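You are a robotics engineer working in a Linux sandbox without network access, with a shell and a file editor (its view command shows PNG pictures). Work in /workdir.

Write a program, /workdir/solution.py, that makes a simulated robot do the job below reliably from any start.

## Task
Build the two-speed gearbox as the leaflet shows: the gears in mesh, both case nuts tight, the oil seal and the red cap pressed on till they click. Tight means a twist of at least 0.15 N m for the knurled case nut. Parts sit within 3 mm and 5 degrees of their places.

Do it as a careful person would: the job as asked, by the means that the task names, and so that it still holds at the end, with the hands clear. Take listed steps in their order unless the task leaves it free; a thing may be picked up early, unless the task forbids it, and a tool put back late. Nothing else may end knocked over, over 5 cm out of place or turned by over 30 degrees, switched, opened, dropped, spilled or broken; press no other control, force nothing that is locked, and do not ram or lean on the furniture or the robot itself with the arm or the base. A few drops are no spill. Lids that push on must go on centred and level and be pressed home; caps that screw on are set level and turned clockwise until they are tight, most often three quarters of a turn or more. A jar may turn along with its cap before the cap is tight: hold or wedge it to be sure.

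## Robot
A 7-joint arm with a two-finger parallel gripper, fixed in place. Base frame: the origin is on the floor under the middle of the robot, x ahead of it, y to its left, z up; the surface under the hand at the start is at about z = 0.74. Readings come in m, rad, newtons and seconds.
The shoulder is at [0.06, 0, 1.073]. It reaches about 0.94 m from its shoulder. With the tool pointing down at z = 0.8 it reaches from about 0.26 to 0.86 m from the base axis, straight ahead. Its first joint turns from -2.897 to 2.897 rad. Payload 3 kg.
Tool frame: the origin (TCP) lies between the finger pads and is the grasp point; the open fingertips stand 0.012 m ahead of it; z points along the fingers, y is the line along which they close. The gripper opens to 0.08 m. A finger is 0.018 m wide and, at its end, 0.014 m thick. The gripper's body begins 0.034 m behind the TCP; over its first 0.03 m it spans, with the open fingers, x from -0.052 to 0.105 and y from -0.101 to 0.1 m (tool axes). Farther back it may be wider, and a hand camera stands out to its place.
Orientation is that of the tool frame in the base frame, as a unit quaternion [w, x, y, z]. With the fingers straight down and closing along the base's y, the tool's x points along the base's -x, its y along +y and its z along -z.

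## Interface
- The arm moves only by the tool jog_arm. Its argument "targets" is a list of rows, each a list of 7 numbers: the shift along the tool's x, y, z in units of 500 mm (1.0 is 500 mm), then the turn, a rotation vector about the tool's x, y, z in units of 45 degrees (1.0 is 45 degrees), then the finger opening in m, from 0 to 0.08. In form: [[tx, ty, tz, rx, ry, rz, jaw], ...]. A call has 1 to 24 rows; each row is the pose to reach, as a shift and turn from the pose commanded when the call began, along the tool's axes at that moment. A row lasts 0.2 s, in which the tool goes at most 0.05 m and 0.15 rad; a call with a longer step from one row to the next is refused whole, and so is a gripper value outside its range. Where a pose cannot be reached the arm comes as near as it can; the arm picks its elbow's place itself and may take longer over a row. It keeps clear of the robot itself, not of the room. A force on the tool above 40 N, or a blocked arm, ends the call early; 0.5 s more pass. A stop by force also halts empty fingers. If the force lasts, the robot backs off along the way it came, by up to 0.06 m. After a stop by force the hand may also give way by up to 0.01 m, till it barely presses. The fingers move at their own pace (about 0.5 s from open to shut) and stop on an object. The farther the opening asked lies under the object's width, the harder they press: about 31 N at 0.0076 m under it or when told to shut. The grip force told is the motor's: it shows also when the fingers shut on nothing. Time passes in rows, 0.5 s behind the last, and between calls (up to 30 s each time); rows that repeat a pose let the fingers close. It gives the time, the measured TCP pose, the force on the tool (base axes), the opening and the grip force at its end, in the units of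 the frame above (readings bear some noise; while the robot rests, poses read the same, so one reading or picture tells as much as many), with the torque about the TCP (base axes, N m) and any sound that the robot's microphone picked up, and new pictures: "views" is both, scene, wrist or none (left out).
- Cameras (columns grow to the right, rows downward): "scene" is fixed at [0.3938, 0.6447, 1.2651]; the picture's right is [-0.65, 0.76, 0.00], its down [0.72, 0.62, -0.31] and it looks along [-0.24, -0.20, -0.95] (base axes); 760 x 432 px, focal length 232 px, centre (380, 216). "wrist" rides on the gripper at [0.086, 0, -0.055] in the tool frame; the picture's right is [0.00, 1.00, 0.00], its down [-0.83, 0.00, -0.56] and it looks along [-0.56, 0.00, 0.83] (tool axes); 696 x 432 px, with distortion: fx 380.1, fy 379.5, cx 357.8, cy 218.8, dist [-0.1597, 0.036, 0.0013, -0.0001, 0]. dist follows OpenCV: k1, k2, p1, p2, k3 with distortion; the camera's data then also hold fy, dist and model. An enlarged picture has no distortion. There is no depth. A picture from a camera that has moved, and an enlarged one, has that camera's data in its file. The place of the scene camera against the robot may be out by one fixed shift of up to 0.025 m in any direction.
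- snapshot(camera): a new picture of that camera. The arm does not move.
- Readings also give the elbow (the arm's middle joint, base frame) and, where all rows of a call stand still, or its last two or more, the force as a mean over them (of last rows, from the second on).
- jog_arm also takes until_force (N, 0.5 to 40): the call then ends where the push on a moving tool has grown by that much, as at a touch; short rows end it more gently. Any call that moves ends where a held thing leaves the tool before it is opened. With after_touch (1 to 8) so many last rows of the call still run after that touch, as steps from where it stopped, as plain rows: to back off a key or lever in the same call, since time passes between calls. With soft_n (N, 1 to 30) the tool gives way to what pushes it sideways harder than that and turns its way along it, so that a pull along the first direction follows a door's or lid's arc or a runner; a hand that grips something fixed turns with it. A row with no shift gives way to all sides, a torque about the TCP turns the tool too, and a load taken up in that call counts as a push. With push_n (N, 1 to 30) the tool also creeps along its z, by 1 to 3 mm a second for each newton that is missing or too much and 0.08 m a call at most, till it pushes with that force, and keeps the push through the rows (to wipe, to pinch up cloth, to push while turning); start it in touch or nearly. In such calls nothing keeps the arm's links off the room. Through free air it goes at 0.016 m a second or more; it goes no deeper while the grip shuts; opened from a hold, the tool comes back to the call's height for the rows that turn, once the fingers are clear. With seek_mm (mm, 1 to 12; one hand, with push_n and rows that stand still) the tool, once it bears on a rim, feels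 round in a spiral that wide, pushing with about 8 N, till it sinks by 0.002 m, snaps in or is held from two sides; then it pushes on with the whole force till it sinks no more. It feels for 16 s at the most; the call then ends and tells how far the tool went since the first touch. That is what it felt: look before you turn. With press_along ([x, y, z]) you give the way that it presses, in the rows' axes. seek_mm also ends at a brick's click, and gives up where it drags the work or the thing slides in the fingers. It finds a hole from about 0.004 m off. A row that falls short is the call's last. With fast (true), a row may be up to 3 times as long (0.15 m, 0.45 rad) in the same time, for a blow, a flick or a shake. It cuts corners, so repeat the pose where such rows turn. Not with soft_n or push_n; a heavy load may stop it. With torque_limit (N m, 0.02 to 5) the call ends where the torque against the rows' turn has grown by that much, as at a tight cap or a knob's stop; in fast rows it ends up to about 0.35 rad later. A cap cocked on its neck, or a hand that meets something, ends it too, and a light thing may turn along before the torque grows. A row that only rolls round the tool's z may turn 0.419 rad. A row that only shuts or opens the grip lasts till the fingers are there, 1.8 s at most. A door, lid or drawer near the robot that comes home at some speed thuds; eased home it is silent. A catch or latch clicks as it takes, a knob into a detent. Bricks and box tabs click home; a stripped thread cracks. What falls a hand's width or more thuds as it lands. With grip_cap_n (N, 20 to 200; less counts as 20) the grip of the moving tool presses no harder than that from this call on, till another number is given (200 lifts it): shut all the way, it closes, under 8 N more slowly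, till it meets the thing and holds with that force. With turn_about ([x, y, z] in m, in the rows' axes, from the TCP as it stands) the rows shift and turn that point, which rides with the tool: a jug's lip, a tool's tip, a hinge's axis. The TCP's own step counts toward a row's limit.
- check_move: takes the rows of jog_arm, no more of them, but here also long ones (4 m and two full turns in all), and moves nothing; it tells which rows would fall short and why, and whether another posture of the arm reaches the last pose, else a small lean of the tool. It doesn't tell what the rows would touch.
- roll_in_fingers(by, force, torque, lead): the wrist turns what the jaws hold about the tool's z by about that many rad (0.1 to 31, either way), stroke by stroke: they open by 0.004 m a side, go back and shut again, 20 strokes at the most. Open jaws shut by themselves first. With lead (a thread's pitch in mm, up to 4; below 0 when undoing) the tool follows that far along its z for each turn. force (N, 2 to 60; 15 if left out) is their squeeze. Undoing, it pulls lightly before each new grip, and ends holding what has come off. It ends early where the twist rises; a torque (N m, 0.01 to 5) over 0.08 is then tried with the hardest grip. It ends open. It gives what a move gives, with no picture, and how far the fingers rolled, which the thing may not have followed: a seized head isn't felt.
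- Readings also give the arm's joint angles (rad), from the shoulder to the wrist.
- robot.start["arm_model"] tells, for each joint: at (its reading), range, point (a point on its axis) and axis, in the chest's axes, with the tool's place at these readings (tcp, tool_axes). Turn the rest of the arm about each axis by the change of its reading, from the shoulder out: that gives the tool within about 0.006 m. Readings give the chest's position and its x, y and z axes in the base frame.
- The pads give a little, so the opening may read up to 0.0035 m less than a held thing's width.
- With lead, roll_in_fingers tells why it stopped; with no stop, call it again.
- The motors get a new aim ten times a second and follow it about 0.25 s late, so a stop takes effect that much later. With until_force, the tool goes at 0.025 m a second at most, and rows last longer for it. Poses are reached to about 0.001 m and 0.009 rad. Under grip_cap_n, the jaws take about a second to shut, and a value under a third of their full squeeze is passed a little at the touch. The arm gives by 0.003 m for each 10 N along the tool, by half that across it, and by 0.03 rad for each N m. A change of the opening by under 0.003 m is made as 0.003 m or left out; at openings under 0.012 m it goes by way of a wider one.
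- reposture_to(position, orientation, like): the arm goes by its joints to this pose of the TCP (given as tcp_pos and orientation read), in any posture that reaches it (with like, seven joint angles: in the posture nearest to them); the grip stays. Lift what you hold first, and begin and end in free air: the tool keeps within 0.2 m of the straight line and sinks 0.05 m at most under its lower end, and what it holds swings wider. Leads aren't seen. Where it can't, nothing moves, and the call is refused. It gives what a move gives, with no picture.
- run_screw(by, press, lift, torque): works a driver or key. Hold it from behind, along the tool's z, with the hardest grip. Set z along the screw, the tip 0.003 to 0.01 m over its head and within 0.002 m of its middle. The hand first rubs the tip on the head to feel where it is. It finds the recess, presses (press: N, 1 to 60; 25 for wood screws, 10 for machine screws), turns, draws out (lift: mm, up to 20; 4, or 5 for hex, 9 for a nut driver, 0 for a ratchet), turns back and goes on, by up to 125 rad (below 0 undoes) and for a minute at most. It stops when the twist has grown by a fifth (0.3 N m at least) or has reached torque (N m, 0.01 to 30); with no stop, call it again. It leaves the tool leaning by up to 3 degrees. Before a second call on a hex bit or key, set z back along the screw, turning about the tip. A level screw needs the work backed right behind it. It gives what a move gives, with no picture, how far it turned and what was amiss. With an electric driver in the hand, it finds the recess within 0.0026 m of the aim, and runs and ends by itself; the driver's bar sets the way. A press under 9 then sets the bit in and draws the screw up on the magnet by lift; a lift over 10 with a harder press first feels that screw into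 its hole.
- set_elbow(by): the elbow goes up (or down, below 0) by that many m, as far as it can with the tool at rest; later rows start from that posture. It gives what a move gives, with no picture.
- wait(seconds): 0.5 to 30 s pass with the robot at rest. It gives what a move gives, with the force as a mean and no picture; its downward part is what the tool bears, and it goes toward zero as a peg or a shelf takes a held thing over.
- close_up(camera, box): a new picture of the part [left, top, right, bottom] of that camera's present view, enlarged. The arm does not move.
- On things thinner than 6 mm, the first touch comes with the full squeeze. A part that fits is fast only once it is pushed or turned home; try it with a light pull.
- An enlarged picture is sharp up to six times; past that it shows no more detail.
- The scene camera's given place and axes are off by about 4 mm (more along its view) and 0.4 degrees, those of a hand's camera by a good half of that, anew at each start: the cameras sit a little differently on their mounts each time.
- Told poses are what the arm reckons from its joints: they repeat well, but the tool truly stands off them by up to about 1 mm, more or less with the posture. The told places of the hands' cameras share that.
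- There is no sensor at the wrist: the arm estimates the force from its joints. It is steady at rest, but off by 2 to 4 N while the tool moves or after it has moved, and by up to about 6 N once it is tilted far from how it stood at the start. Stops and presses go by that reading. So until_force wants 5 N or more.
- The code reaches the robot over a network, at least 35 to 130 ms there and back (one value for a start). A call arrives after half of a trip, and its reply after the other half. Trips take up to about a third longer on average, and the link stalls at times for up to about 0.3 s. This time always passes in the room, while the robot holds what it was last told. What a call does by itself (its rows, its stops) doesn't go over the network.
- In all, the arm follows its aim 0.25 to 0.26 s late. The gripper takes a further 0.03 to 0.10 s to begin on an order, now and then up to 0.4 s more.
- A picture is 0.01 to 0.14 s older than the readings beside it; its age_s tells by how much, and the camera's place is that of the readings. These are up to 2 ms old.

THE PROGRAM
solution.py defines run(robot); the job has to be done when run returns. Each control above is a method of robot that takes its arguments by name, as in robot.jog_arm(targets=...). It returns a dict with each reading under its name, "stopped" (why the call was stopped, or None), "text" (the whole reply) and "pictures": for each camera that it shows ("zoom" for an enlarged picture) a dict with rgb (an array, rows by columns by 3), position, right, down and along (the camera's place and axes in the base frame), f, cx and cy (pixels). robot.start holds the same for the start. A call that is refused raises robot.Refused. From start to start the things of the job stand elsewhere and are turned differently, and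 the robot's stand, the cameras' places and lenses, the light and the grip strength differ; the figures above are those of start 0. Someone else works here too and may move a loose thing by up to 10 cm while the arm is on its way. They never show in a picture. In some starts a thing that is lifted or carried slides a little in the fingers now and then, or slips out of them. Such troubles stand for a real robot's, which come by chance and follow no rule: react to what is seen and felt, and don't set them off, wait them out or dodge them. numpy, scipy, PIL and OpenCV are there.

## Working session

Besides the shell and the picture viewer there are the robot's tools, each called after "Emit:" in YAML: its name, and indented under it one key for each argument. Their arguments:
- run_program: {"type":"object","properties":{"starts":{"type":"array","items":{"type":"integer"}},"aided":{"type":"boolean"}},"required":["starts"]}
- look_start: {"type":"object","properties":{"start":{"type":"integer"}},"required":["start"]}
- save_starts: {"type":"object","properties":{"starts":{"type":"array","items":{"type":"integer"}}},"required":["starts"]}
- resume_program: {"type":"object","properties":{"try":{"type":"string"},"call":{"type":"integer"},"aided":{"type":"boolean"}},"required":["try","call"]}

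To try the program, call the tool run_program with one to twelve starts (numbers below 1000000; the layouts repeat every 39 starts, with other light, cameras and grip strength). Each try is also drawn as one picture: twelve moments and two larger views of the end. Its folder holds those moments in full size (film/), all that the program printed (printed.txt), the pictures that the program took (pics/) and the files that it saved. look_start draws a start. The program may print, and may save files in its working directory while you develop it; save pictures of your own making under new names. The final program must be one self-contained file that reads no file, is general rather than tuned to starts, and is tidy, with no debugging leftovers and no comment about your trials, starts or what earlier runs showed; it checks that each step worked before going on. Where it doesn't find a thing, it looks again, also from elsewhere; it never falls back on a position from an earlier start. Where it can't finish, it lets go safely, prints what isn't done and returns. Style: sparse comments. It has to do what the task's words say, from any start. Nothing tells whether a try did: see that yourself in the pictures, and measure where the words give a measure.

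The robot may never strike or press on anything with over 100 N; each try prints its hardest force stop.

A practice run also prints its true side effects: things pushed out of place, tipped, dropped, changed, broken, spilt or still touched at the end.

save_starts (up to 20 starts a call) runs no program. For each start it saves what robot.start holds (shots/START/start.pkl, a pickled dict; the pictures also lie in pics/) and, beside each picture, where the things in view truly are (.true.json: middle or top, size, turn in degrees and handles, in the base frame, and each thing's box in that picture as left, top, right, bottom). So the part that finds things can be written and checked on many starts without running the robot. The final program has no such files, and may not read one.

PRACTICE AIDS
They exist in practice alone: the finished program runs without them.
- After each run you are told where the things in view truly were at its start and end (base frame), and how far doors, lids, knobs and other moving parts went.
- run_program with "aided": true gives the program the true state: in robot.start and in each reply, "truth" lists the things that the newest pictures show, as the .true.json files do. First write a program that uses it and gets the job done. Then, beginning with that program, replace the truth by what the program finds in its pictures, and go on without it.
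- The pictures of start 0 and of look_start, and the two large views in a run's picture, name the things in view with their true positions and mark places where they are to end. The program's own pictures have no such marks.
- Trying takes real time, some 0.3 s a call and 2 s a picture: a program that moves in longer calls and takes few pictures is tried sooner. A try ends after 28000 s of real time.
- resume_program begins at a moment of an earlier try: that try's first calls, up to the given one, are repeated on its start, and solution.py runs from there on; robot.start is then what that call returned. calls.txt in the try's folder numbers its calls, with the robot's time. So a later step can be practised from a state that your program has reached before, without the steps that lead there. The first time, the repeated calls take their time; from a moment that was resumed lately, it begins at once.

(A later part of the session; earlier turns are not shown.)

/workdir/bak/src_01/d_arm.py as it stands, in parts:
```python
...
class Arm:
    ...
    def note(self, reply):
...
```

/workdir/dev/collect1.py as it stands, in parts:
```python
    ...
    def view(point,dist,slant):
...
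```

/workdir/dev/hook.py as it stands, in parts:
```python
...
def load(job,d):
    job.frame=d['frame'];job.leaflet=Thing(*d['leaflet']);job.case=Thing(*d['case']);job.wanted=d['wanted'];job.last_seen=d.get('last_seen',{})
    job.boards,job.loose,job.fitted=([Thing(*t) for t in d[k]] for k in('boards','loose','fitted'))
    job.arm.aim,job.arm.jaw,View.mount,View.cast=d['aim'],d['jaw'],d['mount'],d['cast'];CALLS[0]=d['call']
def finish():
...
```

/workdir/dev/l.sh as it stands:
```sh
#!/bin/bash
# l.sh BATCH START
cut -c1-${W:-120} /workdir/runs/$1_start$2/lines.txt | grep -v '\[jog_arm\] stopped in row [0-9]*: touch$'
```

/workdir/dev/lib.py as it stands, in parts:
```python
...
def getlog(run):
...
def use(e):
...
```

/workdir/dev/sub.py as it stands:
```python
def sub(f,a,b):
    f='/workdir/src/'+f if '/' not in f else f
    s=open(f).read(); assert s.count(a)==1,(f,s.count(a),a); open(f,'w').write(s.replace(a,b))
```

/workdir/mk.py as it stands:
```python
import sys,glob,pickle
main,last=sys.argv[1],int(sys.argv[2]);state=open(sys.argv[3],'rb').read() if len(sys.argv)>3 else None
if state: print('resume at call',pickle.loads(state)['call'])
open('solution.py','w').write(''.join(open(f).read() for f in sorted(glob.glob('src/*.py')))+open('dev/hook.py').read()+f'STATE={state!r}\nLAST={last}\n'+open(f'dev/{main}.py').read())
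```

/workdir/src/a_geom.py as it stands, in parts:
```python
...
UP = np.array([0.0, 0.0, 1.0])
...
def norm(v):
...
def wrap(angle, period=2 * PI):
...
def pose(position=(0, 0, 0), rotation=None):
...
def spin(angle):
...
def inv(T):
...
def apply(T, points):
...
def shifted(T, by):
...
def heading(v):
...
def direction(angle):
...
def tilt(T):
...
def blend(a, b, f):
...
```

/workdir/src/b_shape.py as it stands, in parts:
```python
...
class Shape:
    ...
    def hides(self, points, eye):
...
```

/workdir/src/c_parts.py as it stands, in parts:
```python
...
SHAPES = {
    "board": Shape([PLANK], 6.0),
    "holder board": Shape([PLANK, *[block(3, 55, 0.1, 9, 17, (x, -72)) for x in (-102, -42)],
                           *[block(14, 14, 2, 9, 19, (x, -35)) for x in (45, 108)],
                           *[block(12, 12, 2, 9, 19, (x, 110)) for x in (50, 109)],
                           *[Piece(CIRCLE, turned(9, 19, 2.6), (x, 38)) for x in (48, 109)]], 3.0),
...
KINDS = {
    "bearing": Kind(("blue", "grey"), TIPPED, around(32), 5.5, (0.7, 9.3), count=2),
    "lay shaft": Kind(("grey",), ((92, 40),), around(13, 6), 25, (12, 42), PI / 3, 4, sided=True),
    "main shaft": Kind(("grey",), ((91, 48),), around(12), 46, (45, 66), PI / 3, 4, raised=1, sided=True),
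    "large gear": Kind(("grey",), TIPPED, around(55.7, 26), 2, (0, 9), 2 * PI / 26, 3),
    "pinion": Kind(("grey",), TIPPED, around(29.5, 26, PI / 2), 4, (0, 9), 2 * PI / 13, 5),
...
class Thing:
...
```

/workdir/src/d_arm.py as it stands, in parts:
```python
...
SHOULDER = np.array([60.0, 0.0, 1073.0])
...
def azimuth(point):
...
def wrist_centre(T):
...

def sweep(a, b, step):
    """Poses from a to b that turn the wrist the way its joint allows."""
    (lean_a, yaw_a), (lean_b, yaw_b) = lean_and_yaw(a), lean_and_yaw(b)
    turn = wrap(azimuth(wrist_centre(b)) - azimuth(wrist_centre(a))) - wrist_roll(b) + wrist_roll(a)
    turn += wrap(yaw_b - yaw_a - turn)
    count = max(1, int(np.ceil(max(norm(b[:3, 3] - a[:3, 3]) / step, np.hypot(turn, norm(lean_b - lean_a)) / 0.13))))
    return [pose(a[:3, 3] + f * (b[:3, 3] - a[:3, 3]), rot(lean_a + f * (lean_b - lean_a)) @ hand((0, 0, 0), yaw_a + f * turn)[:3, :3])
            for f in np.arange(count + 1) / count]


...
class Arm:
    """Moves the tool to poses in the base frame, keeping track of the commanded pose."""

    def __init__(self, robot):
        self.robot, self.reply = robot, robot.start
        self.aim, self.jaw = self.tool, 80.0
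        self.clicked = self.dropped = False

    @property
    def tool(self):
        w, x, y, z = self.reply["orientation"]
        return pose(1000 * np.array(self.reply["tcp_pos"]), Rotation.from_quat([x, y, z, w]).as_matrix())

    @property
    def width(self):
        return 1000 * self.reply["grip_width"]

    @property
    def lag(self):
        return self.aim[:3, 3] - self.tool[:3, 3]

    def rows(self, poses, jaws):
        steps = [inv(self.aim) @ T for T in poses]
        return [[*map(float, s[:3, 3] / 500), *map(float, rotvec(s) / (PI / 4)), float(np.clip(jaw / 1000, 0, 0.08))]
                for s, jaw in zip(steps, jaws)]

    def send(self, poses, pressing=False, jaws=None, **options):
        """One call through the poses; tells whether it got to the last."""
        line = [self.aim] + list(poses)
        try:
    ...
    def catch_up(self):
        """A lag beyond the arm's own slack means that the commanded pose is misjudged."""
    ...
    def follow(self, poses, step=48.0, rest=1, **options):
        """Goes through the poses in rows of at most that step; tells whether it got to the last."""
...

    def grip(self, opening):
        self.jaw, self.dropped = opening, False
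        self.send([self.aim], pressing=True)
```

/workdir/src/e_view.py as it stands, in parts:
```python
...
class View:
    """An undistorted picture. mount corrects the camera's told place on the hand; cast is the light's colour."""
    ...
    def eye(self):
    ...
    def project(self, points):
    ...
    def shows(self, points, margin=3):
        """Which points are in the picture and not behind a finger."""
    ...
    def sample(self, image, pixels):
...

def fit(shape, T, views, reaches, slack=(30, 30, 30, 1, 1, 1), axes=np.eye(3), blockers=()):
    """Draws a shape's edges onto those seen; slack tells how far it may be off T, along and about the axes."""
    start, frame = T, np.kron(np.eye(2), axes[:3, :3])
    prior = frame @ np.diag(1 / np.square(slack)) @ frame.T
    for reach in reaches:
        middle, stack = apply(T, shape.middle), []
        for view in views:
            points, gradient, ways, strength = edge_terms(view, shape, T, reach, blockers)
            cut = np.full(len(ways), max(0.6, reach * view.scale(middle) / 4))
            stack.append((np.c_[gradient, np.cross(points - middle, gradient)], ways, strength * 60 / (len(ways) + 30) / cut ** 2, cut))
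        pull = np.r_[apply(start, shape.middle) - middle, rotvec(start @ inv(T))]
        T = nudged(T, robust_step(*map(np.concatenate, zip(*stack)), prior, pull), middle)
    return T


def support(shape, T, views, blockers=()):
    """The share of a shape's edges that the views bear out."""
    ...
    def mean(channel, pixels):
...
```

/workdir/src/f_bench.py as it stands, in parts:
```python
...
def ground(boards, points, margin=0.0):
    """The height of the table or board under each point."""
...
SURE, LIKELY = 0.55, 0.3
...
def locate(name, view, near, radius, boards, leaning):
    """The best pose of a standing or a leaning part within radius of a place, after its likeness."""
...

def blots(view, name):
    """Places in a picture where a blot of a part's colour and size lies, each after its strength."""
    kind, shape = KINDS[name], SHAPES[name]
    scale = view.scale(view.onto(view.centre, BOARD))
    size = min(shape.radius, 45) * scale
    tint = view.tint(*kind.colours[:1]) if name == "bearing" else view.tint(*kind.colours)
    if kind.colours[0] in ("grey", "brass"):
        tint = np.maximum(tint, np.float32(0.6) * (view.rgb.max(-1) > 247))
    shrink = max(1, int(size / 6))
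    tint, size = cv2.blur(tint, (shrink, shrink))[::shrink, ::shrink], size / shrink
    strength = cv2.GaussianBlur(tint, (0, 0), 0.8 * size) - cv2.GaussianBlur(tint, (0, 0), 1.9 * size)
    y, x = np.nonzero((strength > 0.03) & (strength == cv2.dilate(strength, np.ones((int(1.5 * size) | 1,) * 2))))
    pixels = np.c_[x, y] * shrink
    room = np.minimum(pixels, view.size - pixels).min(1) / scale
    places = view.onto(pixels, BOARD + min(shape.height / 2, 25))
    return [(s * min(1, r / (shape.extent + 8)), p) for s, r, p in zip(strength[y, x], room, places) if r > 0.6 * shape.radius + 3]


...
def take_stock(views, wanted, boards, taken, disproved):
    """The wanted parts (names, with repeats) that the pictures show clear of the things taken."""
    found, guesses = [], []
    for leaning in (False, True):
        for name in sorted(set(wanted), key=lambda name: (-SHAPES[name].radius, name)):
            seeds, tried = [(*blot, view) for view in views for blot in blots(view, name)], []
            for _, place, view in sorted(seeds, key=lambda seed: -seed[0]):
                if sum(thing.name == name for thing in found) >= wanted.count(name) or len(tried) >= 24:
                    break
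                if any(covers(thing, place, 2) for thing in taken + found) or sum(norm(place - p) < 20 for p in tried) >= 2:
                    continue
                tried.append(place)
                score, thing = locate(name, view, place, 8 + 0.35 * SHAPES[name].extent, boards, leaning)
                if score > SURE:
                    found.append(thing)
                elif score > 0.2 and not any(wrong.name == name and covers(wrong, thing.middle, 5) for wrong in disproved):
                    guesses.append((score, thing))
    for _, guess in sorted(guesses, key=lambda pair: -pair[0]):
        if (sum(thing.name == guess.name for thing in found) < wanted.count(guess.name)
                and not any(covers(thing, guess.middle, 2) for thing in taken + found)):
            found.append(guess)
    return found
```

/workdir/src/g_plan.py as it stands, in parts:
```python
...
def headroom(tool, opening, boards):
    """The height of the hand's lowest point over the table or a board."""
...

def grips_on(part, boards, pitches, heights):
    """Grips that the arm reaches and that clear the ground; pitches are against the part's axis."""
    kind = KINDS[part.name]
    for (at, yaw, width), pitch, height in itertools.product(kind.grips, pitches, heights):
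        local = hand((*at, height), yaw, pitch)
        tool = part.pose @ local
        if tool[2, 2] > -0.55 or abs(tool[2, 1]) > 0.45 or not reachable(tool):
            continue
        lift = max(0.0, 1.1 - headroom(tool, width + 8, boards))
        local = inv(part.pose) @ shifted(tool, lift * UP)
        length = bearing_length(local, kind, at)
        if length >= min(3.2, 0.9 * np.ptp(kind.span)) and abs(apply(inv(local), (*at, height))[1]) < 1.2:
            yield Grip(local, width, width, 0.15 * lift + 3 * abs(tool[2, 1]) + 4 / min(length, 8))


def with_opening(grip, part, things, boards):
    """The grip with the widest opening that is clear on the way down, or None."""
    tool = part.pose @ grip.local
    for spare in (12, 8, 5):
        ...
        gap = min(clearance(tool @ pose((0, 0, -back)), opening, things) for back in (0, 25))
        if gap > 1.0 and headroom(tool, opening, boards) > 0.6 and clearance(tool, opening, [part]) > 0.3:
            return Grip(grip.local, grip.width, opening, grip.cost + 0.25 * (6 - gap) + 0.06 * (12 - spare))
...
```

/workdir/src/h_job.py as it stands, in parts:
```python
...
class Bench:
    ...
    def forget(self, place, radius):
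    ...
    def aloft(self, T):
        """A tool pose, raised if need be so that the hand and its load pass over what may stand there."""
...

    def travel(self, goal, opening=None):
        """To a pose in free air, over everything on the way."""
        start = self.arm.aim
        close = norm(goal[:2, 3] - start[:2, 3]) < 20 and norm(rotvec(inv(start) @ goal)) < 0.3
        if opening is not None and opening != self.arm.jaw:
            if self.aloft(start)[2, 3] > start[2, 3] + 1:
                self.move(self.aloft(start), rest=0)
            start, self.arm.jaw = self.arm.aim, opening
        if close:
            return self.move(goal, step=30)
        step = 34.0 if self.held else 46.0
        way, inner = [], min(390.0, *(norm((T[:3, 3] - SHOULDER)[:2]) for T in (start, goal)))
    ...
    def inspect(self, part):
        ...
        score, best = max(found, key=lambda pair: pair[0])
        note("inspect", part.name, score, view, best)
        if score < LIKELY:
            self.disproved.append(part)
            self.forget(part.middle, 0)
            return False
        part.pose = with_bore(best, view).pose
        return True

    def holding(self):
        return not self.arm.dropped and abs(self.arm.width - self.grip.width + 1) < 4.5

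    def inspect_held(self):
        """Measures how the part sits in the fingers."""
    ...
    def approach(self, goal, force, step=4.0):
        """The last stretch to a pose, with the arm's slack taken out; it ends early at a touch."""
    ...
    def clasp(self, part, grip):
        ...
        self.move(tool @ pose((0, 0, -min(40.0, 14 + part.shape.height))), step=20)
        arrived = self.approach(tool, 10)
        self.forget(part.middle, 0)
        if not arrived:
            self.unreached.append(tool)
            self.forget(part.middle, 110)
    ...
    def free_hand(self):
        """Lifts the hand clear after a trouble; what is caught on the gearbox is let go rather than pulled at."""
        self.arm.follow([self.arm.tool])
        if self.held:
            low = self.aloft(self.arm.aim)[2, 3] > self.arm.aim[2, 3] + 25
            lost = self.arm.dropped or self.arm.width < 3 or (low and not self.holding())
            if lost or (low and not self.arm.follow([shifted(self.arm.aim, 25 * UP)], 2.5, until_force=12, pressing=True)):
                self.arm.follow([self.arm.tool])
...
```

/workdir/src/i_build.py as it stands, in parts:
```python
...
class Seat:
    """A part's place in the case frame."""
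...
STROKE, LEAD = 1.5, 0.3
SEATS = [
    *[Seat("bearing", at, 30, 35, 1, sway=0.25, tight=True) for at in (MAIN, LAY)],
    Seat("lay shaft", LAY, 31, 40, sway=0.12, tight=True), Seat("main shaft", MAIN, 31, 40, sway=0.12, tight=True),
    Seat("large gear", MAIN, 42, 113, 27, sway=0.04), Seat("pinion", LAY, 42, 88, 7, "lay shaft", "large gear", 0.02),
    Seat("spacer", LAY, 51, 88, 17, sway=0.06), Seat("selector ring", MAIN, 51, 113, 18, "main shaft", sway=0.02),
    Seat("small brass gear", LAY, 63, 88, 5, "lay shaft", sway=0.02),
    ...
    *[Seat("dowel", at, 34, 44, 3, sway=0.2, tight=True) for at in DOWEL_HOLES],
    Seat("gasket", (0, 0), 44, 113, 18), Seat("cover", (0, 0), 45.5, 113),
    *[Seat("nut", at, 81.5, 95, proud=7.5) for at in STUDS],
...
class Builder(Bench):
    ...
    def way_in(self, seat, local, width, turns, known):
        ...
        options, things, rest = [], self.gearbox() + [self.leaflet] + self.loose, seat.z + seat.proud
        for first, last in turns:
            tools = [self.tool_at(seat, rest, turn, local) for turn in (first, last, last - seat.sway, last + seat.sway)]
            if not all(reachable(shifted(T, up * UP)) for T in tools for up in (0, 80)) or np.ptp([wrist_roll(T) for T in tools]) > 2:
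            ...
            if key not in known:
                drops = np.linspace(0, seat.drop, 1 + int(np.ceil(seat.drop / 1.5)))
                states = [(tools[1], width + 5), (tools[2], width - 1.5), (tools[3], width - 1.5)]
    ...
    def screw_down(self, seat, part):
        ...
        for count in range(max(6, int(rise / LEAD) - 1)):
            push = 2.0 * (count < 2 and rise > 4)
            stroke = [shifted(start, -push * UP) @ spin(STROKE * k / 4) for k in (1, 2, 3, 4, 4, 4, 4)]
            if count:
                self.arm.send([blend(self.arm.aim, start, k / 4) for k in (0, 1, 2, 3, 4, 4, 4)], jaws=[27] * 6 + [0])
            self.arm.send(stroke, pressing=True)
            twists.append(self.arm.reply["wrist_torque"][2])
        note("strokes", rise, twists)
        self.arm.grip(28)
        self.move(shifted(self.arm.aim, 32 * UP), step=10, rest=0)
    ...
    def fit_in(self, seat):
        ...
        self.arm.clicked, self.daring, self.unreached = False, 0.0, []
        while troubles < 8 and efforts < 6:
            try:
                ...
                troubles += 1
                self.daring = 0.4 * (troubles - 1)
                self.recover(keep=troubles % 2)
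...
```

```bash
cd /workdir
python3 - <<'E'
exec(open('dev/sub.py').read())
# 1 lenient once held
sub('i_build.py',"drops = np.linspace(0, seat.drop, 1 + int(np.ceil(seat.drop / 1.5)))","drops = np.linspace(0, most, 1 + int(np.ceil(most / 1.5)))")
sub('i_build.py',"        for first, last in turns:\n","        most = seat.drop + 4 * bool(self.held)\n        for first, last in turns:\n")
sub('i_build.py','Seat("gasket", (0, 0), 44, 113, 18)','Seat("gasket", (0, 0), 44, 113, 19.5)')
# 2 nut rows
sub('i_build.py',"""            push = 2.0 * (count < 2 and rise > 4)
            stroke = [shifted(start, -push * UP) @ spin(STROKE * k / 4) for k in (1, 2, 3, 4, 4, 4, 4)]
            if count:
                self.arm.send([blend(self.arm.aim, start, k / 4) for k in (0, 1, 2, 3, 4, 4, 4)], jaws=[27] * 6 + [0])
            self.arm.send(stroke, pressing=True)
""","""            if count:
                back = [self.arm.aim @ spin(-STROKE * k / 4) for k in range(5)]
                self.arm.send(back + [start] * 2, pressing=True, jaws=[27] * 6 + [0])
            pushed = shifted(start, -2.0 * (count < 2 and rise > 4) * UP)
            self.arm.send([pushed @ spin(STROKE * k / 4) for k in (0, 1, 2, 3, 4, 4, 4, 4)], pressing=True)
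""")
# 3 open if shut on something that is not carried
sub('h_job.py',"""        self.arm.follow([self.arm.tool])
        if self.held:
""","""        self.arm.follow([self.arm.tool])
        if not self.held and self.arm.width > self.arm.jaw + 3:
            self.arm.grip(min(80.0, self.arm.width + 6))
        if self.held:
""")
# 4 look-alikes
sub('f_bench.py',"key=lambda name: (-SHAPES[name].radius, name)","key=lambda name: (-SHAPES[name].radius, -SHAPES[name].height)")
sub('f_bench.py','''def blots(view, name):''','''def look_alikes(name, names):
    return [other for other in sorted(set(names) - {name})
            if KINDS[other].colours[0] == KINDS[name].colours[0] and 0.6 < SHAPES[other].extent / SHAPES[name].extent < 1.67]


def blots(view, name):''')
sub('h_job.py',"""        note("inspect", part.name, score, view, best)
        if score < LIKELY:
""","""        note("inspect", part.name, score, view, best)
        for name in look_alikes(part.name, self.wanted) if score < SURE + 0.05 else ():
            other_score, other = locate(name, view, part.middle, 14, self.boards, tilt(part.pose) > 0.1)
            if other_score > max(SURE, score + 0.15) and norm((other.middle - part.middle)[:2]) < 20:
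                note("in truth", name, other_score)
                for mistaken in [thing for thing in self.loose if thing.name == name]:
                    self.forget(mistaken.middle, 0)
                self.forget(part.middle, 0)
                self.loose.append(other)
                return False
        if score < LIKELY:
""")
# 5 unwind
sub('d_arm.py','''    def grip(self, opening):''','''    @property
    def twisted(self):
        return abs(self.reply["joint angles"][2]) > 1.3

    def untwist(self):
        """Turns the upper arm back about its own length; while it stands upright, the tool hardly moves."""
        like, (x, y, z, w) = list(self.reply["joint angles"]), Rotation.from_matrix(self.aim[:3, :3]).as_quat()
        like[:3] = float(wrap(like[0] + like[2])), 0.0, 0.0
        with contextlib.suppress(self.robot.Refused):
            self.reply = self.robot.reposture_to(position=list(self.aim[:3, 3] / 1000), orientation=[w, x, y, z], like=like)
            self.catch_up()
        note("untwist", np.round(like, 2), np.round(self.reply["joint angles"], 2), self.lag)

    def grip(self, opening):''')
sub('d_arm.py','''def sweep(a, b, step):''','''def upright_arm(T):
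    """The tool pose shifted to where the upper arm stands upright."""
    for _ in range(3):
        T = shifted(T, SHOULDER + 380 * direction(azimuth(wrist_centre(T))) + 60 * UP - wrist_centre(T))
    return T


def sweep(a, b, step):''')
sub('h_job.py','''    def travel(self, goal, opening=None):
        """To a pose in free air, over everything on the way."""
        start = self.arm.aim
''','''    def travel(self, goal, opening=None):
        """To a pose in free air, with the arm untwisted first: it is less exact and less free when twisted."""
        if self.arm.twisted and norm(goal[:3, 3] - self.arm.aim[:3, 3]) > 30:
            self.fly(self.aloft(upright_arm(self.arm.aim)), opening)
            self.arm.untwist()
        self.fly(goal, opening)

    def fly(self, goal, opening):
        """Over everything on the way."""
        start = self.arm.aim
''')
# 6 thin parts: fingertips on the ground
sub('g_plan.py',"lift = max(0.0, 1.1 - headroom(tool, width + 8, boards))","lift = max(0.0, part.shape.spare_height - headroom(tool, width + 8, boards))".replace("part.shape.spare_height","floor_gap(part)"))
sub('g_plan.py',"if length >= min(3.2, 0.9 * np.ptp(kind.span))","if length >= min(3.2, 0.6 * np.ptp(kind.span))")
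sub('g_plan.py',"headroom(tool, opening, boards) > 0.6 and","headroom(tool, opening, boards) > floor_gap(part) - 0.5 and")
sub('g_plan.py','''def grips_on(''','''def floor_gap(part):
    """How far the fingertips keep off the ground; a thin part is taken with them on it."""
    return 1.1 if np.ptp(KINDS[part.name].span) > 2.5 else 0.0


def grips_on(''')
sub('h_job.py',"""        arrived = self.approach(tool, 10)
        self.forget(part.middle, 0)
        if not arrived:
""","""        grounded = headroom(tool, grip.opening, self.boards) < 0.5
        if self.approach(shifted(tool, 3 * grounded * UP), 10) and grounded:
            self.approach(shifted(tool, -3 * UP), 6, 0.8)
        self.forget(part.middle, 0)
        if norm(self.arm.tool[:3, 3] - tool[:3, 3]) > 3.2:
""")
# 7 budget
sub('i_build.py',"while troubles < 8 and efforts < 6:","while troubles < 16 and efforts < 7:")
sub('i_build.py',"self.daring = 0.4 * (troubles - 1)","self.daring = min(0.3 * (troubles - 1), 2.0)")
E
head -20 src/a_geom.py
```

```text
"""Builds the two-speed gearbox. Lengths are in millimetres; poses are 4x4 matrices in the base frame."""
import copy
import functools
import itertools
from dataclasses import dataclass

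import cv2
import numpy as np
from scipy.spatial import KDTree
from scipy.spatial.transform import Rotation

PI = np.pi
UP = np.array([0.0, 0.0, 1.0])


# ---------------------------------------------------------------- geometry

def unit(v):
    v = np.asarray(v, float)
    return v / (np.linalg.norm(v, axis=-1, keepdims=True) + 1e-12)
```

```bash
cd /workdir && sed -i 's/^import copy$/import contextlib\nimport copy/' src/a_geom.py && python3 - <<'E'
exec(open('dev/sub.py').read())
sub('/workdir/dev/hook.py',"job.arm.aim,job.arm.jaw,View.mount,View.cast=d['aim'],d['jaw'],d['mount'],d['cast'];CALLS[0]=d['call']","job.arm.aim,job.arm.jaw,View.mount,View.cast=job.arm.tool if d['aim'] is None else d['aim'],d['jaw'],d['mount'],d['cast'];CALLS[0]=d['call']")
E
cat > dev/mkstate.py <<'E'
# mkstate.py RUN K CALL [name x y]: state K resumed at a later call, with that part to be searched near x y
import sys,pickle,numpy as np
run,k,call=sys.argv[1],int(sys.argv[2]),int(sys.argv[3])
d=pickle.load(open(f'/workdir/runs/{run}/state{k:02d}.pkl','rb'));d['call']=call;d['aim']=None;d['jaw']=80.
if len(sys.argv)>4:
    n=sys.argv[4];d['loose']=[t for t in d['loose'] if t[0]!=n];d['last_seen'][n]=np.array([float(sys.argv[5]),float(sys.argv[6]),749])
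pickle.dump(d,open('/workdir/v/state.pkl','wb'))
E
sed -n 420,426p runs/030_start3/calls.txt | cut -c1-150; python3 dev/mkstate.py 030_start3 13 422 gasket 399 466; python3 mk.py main1 20 v/state.pkl
```

```text
420 698.5 s jog_arm
421 698.6 s close_up
422 701.8 s jog_arm
423 701.9 s close_up
424 706.3 s jog_arm
425 709.2 s jog_arm
426 712.4 s jog_arm
resume at call 422
```

Emit:
resume_program:
  try: "030_start3"
  call: 422

```text
start 3: the program ran to its end; ended at 1576 s after 560 calls; force stops 0; side effects: none; picture: runs/031_start3/film.png
truly, at the start (base frame, m): gearbox case middle [0.169, 0.594, 0.787], turned 0.0 degrees; ball bearing middle [0.022, 0.456, 0.753], turned 135.0 degrees; ball bearing middle [-0.056, 0.557, 0.754], turned 117.0 degrees; long main shaft middle [-0.086, 0.47, 0.791], turned -10.0 degrees; short lay shaft middle [0.011, 0.567, 0.777], turned 70.0 degrees; large gear middle [0.357, 0.395, 0.753], turned -23.0 degrees; small pinion middle [0.468, 0.376, 0.753], turned 33.0 degrees; black selector ring middle [0.573, 0.519, 0.755], turned 26.0 degrees; bronze spacer middle [0.489, 0.494, 0.755], turned 132.0 degrees; large brass gear middle [0.52, 0.586, 0.753], turned -127.0 degrees; small brass gear middle [0.526, 0.437, 0.753], turned 27.0 degrees; thrust washer middle [0.527, 0.523, 0.758], turned 4.0 degrees; brass dowel middle [0.024, 0.637, 0.76], turned -87.0 degrees; green case gasket middle [-0.208, 0.454, 0.758], turned -10.0 degrees; gearbox cover middle [-0.229, 0.606, 0.773], turned -135.0 degrees; chain sprocket middle [0.338, 0.601, 0.753], turned 16.0 degrees
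truly, at the end (base frame, m): gearbox case middle [0.169, 0.594, 0.787], turned 0.0 degrees; ball bearing middle [0.189, 0.594, 0.775], turned 104.0 degrees; ball bearing middle [0.149, 0.594, 0.775], turned -44.0 degrees; long main shaft middle [0.15, 0.595, 0.811], turned -26.0 degrees; short lay shaft middle [0.188, 0.594, 0.799], turned 69.0 degrees; large gear middle [0.15, 0.595, 0.786], turned 3.0 degrees; small pinion middle [0.188, 0.594, 0.787], turned -174.0 degrees; black selector ring middle [0.15, 0.595, 0.797], turned 92.0 degrees; bronze spacer middle [0.189, 0.594, 0.797], turned 147.0 degrees; large brass gear middle [0.15, 0.595, 0.807], turned -104.0 degrees; small brass gear middle [0.189, 0.594, 0.808], turned 67.0 degrees; brass dowel middle [0.187, 0.548, 0.786], turned -103.0 degrees; green case gasket middle [0.176, 0.619, 0.813], turned -27.0 degrees; gearbox cover middle [0.4, 0.469, 0.773], turned 90.0 degrees; chain sprocket middle [0.338, 0.601, 0.753], turned 16.0 degrees; knurled case nut middle [0.014, 0.388, 0.75], turned 71.0 degrees
<run_path>.Trouble: the cover is not fitted | ['the gasket has left the fingers', 'the cover does not go in', 'the cover does not go in', 'the cover does not go in', 'the cover does not go in', 'the cover does not go in']
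```

```bash
cd /workdir; W=150 dev/l.sh 031 3 | head -50
```

```text
rss 132
422 ==== state 13 gasket t=702 cpu=1
424 survey 1 1 [('gasket', 0)] missing 0
426 inspect#0 gasket 0.80 [399.4 466.3 749.8] tilt 0
430 gripped gasket 13.20 12.50 35.90
433 held#1 gasket 0.41 0.19 1.45 0.42 | 0.7 -0.1 -2.0
434 case#2  0.56 -0.08 0.03 0.68 | -0.0 0.0 0.1
437   [jog_arm] stopped in row 21: the held thing left the tool; the commanded pose is now the measured one | stopped in row 21: the held thing left t
437 lower gasket 46.64 87.50 [-0.7  0.1  0. ] [0.8, 0.6, -0.8] 0.00
437 TROUBLE the gasket has left the fingers
444 case#3  0.50 0.24 -0.02 0.51 | 0.0 0.0 0.0
445 fitted#4 gasket 0.65 0.28 -0.15 42.93 | -0.1 -0.1 -0.2
445 ==== state 14 cover t=735 cpu=4
447 inspect#5 cover 0.49 [-230.1  605.8  772.6] tilt 0
450 gripped cover 33.60 34 36.60
454 held#6 cover 0.69 -0.45 -0.09 1.25 | -0.1 0.0 0.1
455 case#7  0.54 0.14 -0.06 -0.30 | -0.0 0.0 0.0
459 lower cover 45.20 80.46 [-0.6  0.3  0. ] [1.0, -1.0, -3.2] 33.60
460 lower cover 45.20 77.76 [-0.6  0.3  0. ] [2.5, -0.2, -4.4] 33.60
462 lower cover 45.20 77.96 [-0.   0.9  0. ] [2.1, -0.4, -3.8] 33.60
464 lower cover 45.20 78.35 [-1.1  0.9  0. ] [4.4, -1.3, -5.0] 33.60
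466 lower cover 45.20 78.35 [-1.1 -0.2  0. ] [3.1, -1.0, -5.5] 33.60
468 lower cover 45.20 76.45 [ 0.  -0.2  0. ] [1.1, -0.4, -4.6] 33.60
470 lower cover 45.20 76.46 [-0.6  1.9  0. ] [3.0, -1.7, -4.0] 33.60
472 lower cover 45.20 76.75 [-2.2  0.3  0. ] [3.4, -0.8, -5.3] 33.60
474 lower cover 45.20 77.15 [-0.5 -1.3  0. ] [1.7, 2.6, -6.6] 33.60
476 lower cover 45.20 76.46 [1.  0.4 0. ] [0.8, -0.3, -4.3] 33.60
476 TROUBLE the cover does not go in
481 held#8 cover 0.69 -0.18 0.06 -0.02 | 0.1 0.3 0.0
482 case#9  0.64 0.16 -0.21 -0.31 | -0.0 -0.0 -0.0
486 lower cover 45.20 76.44 [0.9 0.3 0. ] [0.9, 0.1, -3.1] 33.60
487 lower cover 45.20 76.34 [0.9 0.3 0. ] [0.9, -0.4, -1.9] 33.60
489 lower cover 45.20 76.35 [1.5 0.9 0. ] [1.2, -0.4, -3.3] 33.60
491 lower cover 45.20 76.24 [0.3 0.9 0. ] [1.2, -0.8, -3.5] 33.60
493 lower cover 45.20 76.14 [ 0.3 -0.3  0. ] [0.5, -0.4, -2.8] 33.60
495 lower cover 45.20 76.25 [ 1.5 -0.2  0. ] [-2.0, 1.7, -4.1] 33.60
497 lower cover 45.20 76.15 [0.8 1.9 0. ] [-1.3, -2.1, -3.4] 33.60
499 lower cover 45.20 76.24 [-0.7  0.3  0. ] [1.3, 0.6, -1.7] 33.60
501 lower cover 45.20 76.15 [ 0.9 -1.3  0. ] [-1.0, 1.6, -2.7] 33.60
503 lower cover 45.20 76.24 [2.5 0.4 0. ] [-2.0, -2.1, -2.9] 33.60
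503 TROUBLE the cover does not go in
508 held#10 cover 0.70 -2.65 0.11 -0.33 | 0.1 3.5 0.0
511 set down cover 0.10 3.89
515 inspect#11 cover 0.56 [399.7 470.1 772.6] tilt 0
518 gripped cover 33.60 34 36.40
521 held#12 cover 0.70 -0.30 -0.02 0.78 | 0.0 0.0 0.1
522 case#13  0.50 -0.14 0.35 -0.02 | -0.0 0.0 0.0
526 lower cover 45.20 76.24 [-0.5 -0.3  0. ] [0.3, -0.5, -4.3] 33.60
527 lower cover 45.20 75.94 [-0.5 -0.3  0. ] [0.7, -0.6, -3.1] 33.60
529 lower cover 45.20 75.84 [0.1 0.3 0. ] [0.4, -0.8, -2.7] 33.60
```

View /workdir/runs/031_start3/film.png

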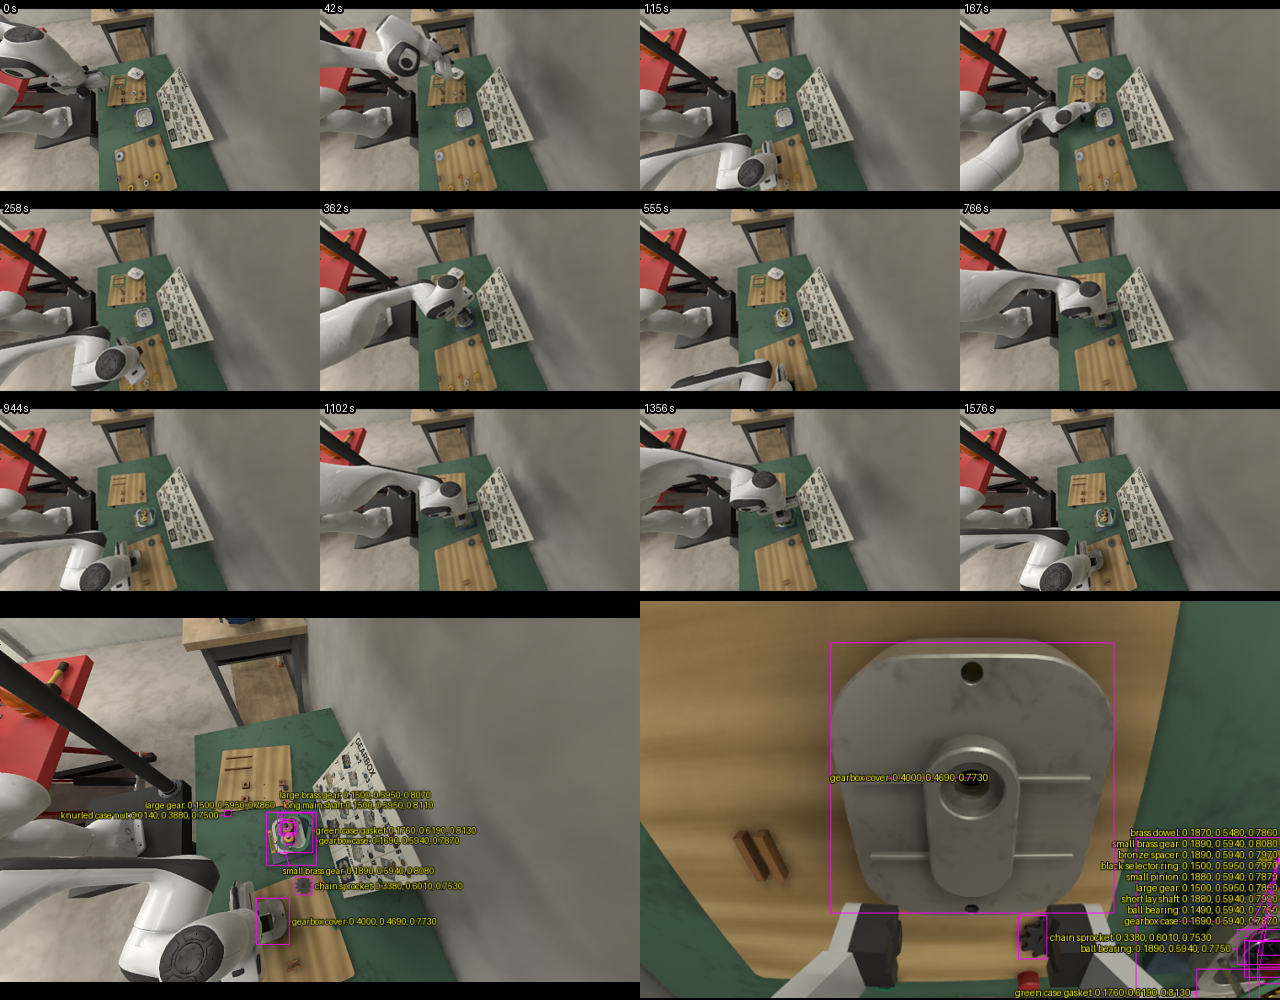

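```bash
cd /workdir && python3 dev/see.py 031_start3 0,1,4 560 3
```

```text
(no output)
```

View /workdir/v/m1.png

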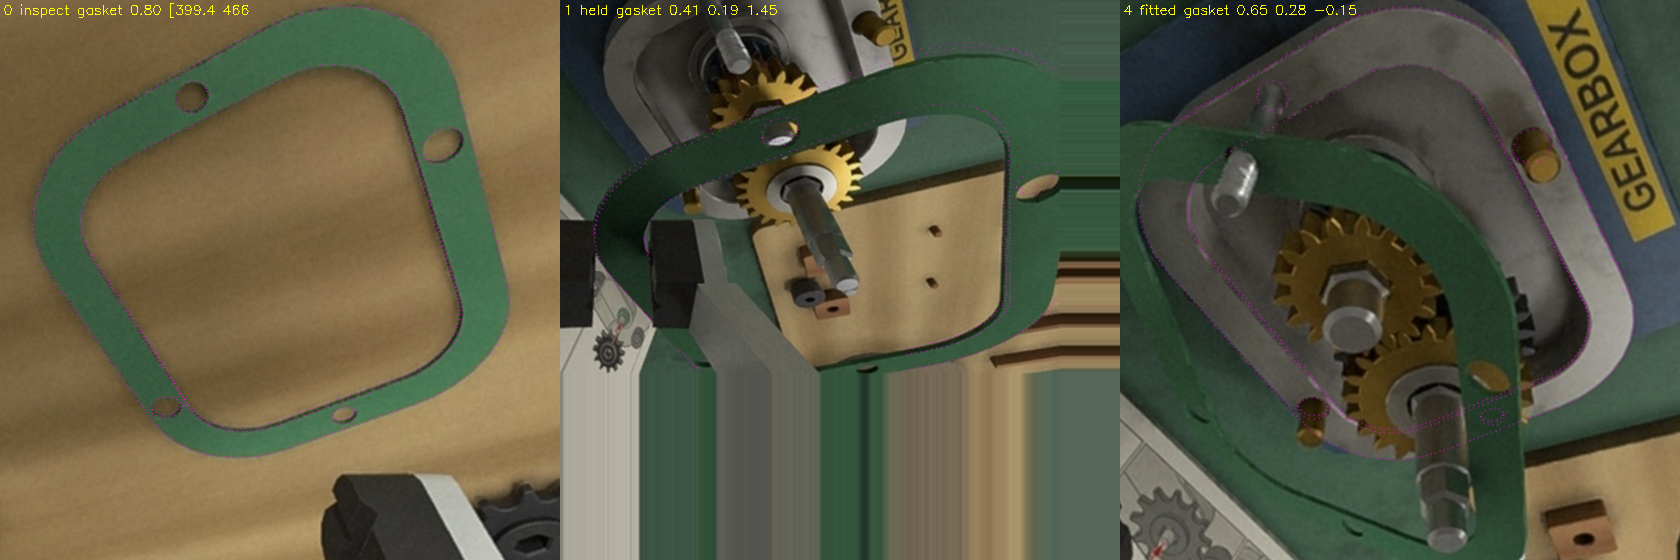

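```bash
cd /workdir
cat src/b_shape.py | sed -n 60,171p
```

```text
    def uprights(self, size, eye):
        return []


CIRCLE, HEXAGON = Round(), Hexagon()


class Piece:
    """A section swept along z; profile lists (z, size). A hole takes material away."""

    def __init__(self, section, profile, at=(0, 0), hole=False, drawn=None):
        self.section, self.at, self.hole = section, np.array(at, float), hole
        self.z, self.size = np.array(profile, float).T
        self.drawn = range(len(self.z)) if drawn is None else drawn

    def contains(self, points, margin):
        z = points[..., 2]
        near = (z > self.z[0] + margin) & (z < self.z[-1] - margin)
        size = np.minimum(np.interp(z[near] - margin, self.z, self.size), np.interp(z[near] + margin, self.z, self.size))
        near[near] = self.section.size_at(points[near][:, :2] - self.at) < size - margin
        return near


class Shape:
    """A rigid thing made of pieces; it tells which of its edges a camera sees."""

    def __init__(self, pieces, spacing):
        self.pieces, self.spacing = pieces, spacing
        rings = [self.sample(np.c_[o, np.full(len(o), p.z[k])]) for p in pieces for k in p.drawn
                 for o in [p.section.outline(p.size[k]) + p.at]]
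        points, tangents = (np.vstack(x) for x in zip(*rings))
        on_surface = ~self.solid(points, 0.15) & self.solid(points, -0.15)
        self.points, self.tangents = points[on_surface], tangents[on_surface]
        low, high = self.points.min(0), self.points.max(0)
        self.middle, self.height = np.r_[0, 0, low[2] + high[2]] / 2, high[2]
        self.radius = np.linalg.norm(self.points[:, :2], axis=1).max()
        self.extent = np.linalg.norm(self.points - self.middle, axis=1).max()
        scatter = np.random.default_rng(0).uniform(low - 0.1, high + 0.1, (3000, 3))
        self.filling = scatter[self.solid(scatter, 0.4)][:80]
        walls = [self.sample(np.c_[o, np.full(len(o), z)])[0][::2] for p in pieces if not p.hole
                 for z in np.linspace(p.z[0], p.z[-1], 2 + int(np.ptp(p.z) / 8))
                 for o in [p.section.outline(np.interp(z, p.z, p.size)) + p.at]]
        self.skin = np.vstack(walls + [self.points[::3]])

    def sample(self, loop):
        steps = np.roll(loop, -1, 0) - loop
        ends = np.cumsum(np.linalg.norm(steps, axis=1))
        count = max(12, int(ends[-1] / self.spacing))
        along = (np.arange(count) + 0.5) * ends[-1] / count
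        k = np.searchsorted(ends, along)
        tangents = unit(steps[k])
        return loop[k] + steps[k] - tangents * (ends[k] - along)[:, None], tangents

    def solid(self, points, margin=0.0):
        inside = np.zeros(points.shape[:-1], bool)
        for p in self.pieces:
            if p.hole:
                inside &= ~p.contains(points, -margin)
            else:
                inside |= p.contains(points, margin)
        return inside

    def hides(self, points, eye):
        rays = unit(eye - points)
        nearest = np.sum((self.middle - points) * rays, 1)
        half = np.sqrt(np.maximum(self.extent ** 2 + nearest ** 2 - np.sum((self.middle - points) ** 2, 1), 0))
        enter, leave = np.maximum(nearest - half, 0.5), nearest + half
        hidden = leave > enter
        ways = enter[hidden, None] + (leave - enter)[hidden, None] * np.linspace(0, 1, 28) ** 1.7
        hidden[hidden] = self.solid(points[hidden, None] + rays[hidden, None] * ways[..., None], 0.12).any(1)
        return hidden

    def edges(self, eye, most=700):
        """Visible edge points and their tangents; eye is in the shape's frame."""
        points, tangents = [self.points], [self.tangents]
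        for p in self.pieces:
            for k in np.flatnonzero((np.diff(p.z) > 2.5) & (np.abs(np.diff(p.size)) < 0.01)):
                z = np.arange(p.z[k] + 0.8, p.z[k + 1] - 0.5, self.spacing / 2)
                for xy in [] if p.hole else p.section.uprights(p.size[k], eye[:2] - p.at):
                    points.append(np.c_[np.tile(xy + p.at, (len(z), 1)), z])
                    tangents.append(np.tile(UP, (len(z), 1)))
        points, tangents = np.vstack(points), np.vstack(tangents)
        some = np.random.default_rng(0).permutation(len(points))[:most]
        points, tangents = points[some], tangents[some]
        seen = ~self.hides(points, eye) & (np.abs(np.sum(unit(eye - points) * tangents, 1)) < 0.97)
        return points[seen], tangents[seen]


def turned(z0, z1, size, lower=0.0, upper=0.0):
    """A straight profile with chamfered ends."""
    return ([(z0, size - lower)] * bool(lower) + [(z0 + abs(lower), size), (z1 - abs(upper), size)]
            + [(z1, size - upper)] * bool(upper))


def bore(z0, z1, size, chamfer, section=CIRCLE, at=(0, 0)):
    return Piece(section, turned(z0, z1, size, -chamfer, -chamfer), at, hole=True)


def ring(radius, height, chamfer, hole, hole_chamfer):
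    return [Piece(CIRCLE, turned(0, height, radius, chamfer, chamfer)), bore(0, height, hole, hole_chamfer)]


def gear(count, hole, section):
    teeth = Teeth(count, count + 2, [(0, 0.3), (2.2, 1.3), (4.3, 1.3)])
    return [Piece(teeth, turned(0, 9, count + 2)), bore(0, 9, hole, 0.8, section)]


def block(half_x, half_y, corner, z0, z1, at=(0, 0), drawn=None):
    return Piece(Round(half_x - corner, half_y - corner), turned(z0, z1, corner), at, drawn=drawn)
```

```bash
cd /workdir && python3 - <<'E'
exec(open('dev/sub.py').read())
sub('e_view.py','''def fit(shape, T, views, reaches, slack=(30, 30, 30, 1, 1, 1), axes=np.eye(3), blockers=()):
    """Draws a shape's edges onto those seen; slack tells how far it may be off T, along and about the axes."""
    start, frame = T, np.kron(np.eye(2), axes[:3, :3])
    prior = frame @ np.diag(1 / np.square(slack)) @ frame.T
    for reach in reaches:
        middle, stack = apply(T, shape.middle), []
''','''def fit(shape, T, views, reaches, slack=(30, 30, 30, 1, 1, 1), axes=np.eye(3), blockers=(), pivot=None):
    """Draws a shape's edges onto those seen; slack tells how far it may be off T, along and about axes through the pivot."""
    start, frame, pivot = T, np.kron(np.eye(2), axes[:3, :3]), shape.middle if pivot is None else pivot
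    prior = frame @ np.diag(1 / np.square(slack)) @ frame.T
    for reach in reaches:
        middle, stack = apply(T, pivot), []
''')
sub('e_view.py',"pull = np.r_[apply(start, shape.middle) - middle,","pull = np.r_[apply(start, pivot) - middle,")
E
cat > dev/absent.py <<'E'
# present/absent scores of the seat check, from the look_at pictures of earlier runs
exec(open('/workdir/dev/lib.py').read())
import collections
res=collections.defaultdict(lambda:([],[]))
def check(view,case,fitted,seat,turn):
    part=Thing(seat.name,pose((*seat.at,seat.z),spin(turn)));kind=KINDS[part.name];home=case.pose@part.pose
    blockers=[case]+[Thing(t.name,case.pose@t.pose) for t in fitted]
    rises=np.arange(0,seat.drop+seat.proud+6,2.)
    turns = np.arange(kind.phases + 2) * kind.period / (kind.phases + 2) if 0 < kind.period < 2 else (0,)
    guesses = [home @ pose(rise * UP, spin(turn)) for rise in rises for turn in turns]
    guesses = sorted(guesses, key=lambda T: -support(part.shape, T, [view], blockers))[:4] + guesses[:1]
    found = [fit(part.shape, T, [view], (1.5, 1, 0.7, 0.5), (0.4, 0.4, 0.7, 0.02, 0.02, 0.1), blockers=blockers) for T in guesses]
    s,T=max(((support(part.shape, T, [view], blockers), T) for T in found), key=lambda pair: pair[0])
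    f=apply(T,part.shape.filling);ok=view.shows(f)
    for o in blockers: ok[ok]=~o.shape.hides(apply(inv(o.pose),f[ok]),apply(inv(o.pose),view.eye))
    tint=np.maximum(view.tint(*kind.colours),np.float32(0.7)*(view.rgb.max(-1)>247))
    c=view.sample(tint,view.project(f[ok])).sum()/(ok.sum()+2) if ok.any() else 0
    return s,c
for run in sys.argv[1:]:
    L=getlog(run)
    for k in range(1,20):
        try: d=pickle.load(open(f'/workdir/runs/{run}/state{k:02d}.pkl','rb'))
        except FileNotFoundError: break
        e=[e for e in L if e['what']=='case' and e['call']<=d['call']][-1];v=use(e)
        fitted=[Thing(*t) for t in d['fitted']];case=Thing(*d['case'])
        res[k][1].append(check(v,case,fitted,SEATS[k],0.))
        if k!=15: res[k-1][0].append(check(v,case,fitted[:-1],SEATS[k-1],heading(fitted[-1].pose[:3,0])))
for k in sorted(res):
    p,a=(np.array(x).reshape(-1,2) for x in res[k])
    print('%-17s'%SEATS[k].name,'present',*( (p.min(0),p.mean(0)) if len(p) else ()),'absent',*((a.mean(0),a.max(0)) if len(a) else ()))
E
time python3 dev/absent.py 028_start0 028_start4 028_start10 028_start11 028_start12 030_start3 030_start8
```

```text
bearing           present [0.54 0.98] [0.62 0.98] absent
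bearing           present [0.6  0.98] [0.66 0.98] absent [0.19 0.98] [0.23 0.98]
lay shaft         present [0.57 0.97] [0.63 0.97] absent [0.27 0.91] [0.3  0.95]
main shaft        present [0.61 0.96] [0.67 0.97] absent [0.2 0.7] [0.23 0.86]
large gear        present [0.47 0.96] [0.58 0.97] absent [0.16 0.87] [0.2  0.92]
pinion            present [0.41 0.93] [0.52 0.94] absent [0.18 0.68] [0.2  0.74]
spacer            present [0.53 0.45] [0.6  0.58] absent [0.21 0.  ] [0.27 0.  ]
selector ring     present [0.52 0.96] [0.59 0.97] absent [0.19 0.96] [0.22 0.97]
small brass gear  present [0.51 0.83] [0.6 0.9] absent [0.21 0.  ] [0.24 0.  ]
large brass gear  present [0.5  0.87] [0.6  0.92] absent [0.2  0.03] [0.23 0.06]
washer            present [0.57 0.85] [0.63 0.89] absent [0.19 0.08] [0.24 0.21]
dowel             present [0.58 0.65] [0.66 0.84] absent [0.33 0.02] [0.39 0.16]
dowel             present [0.5  0.63] [0.59 0.74] absent [0.22 0.  ] [0.67 0.  ]
gasket            present [0.62 0.77] [0.67 0.8 ] absent [0.68 0.  ] [0.72 0.  ]
cover             present absent [0.17 0.41] [0.19 0.44]
nut               present absent [0.15 0.98] [0.15 0.98]
real	0m56.061s
user	0m55.527s
sys	0m0.672s
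```

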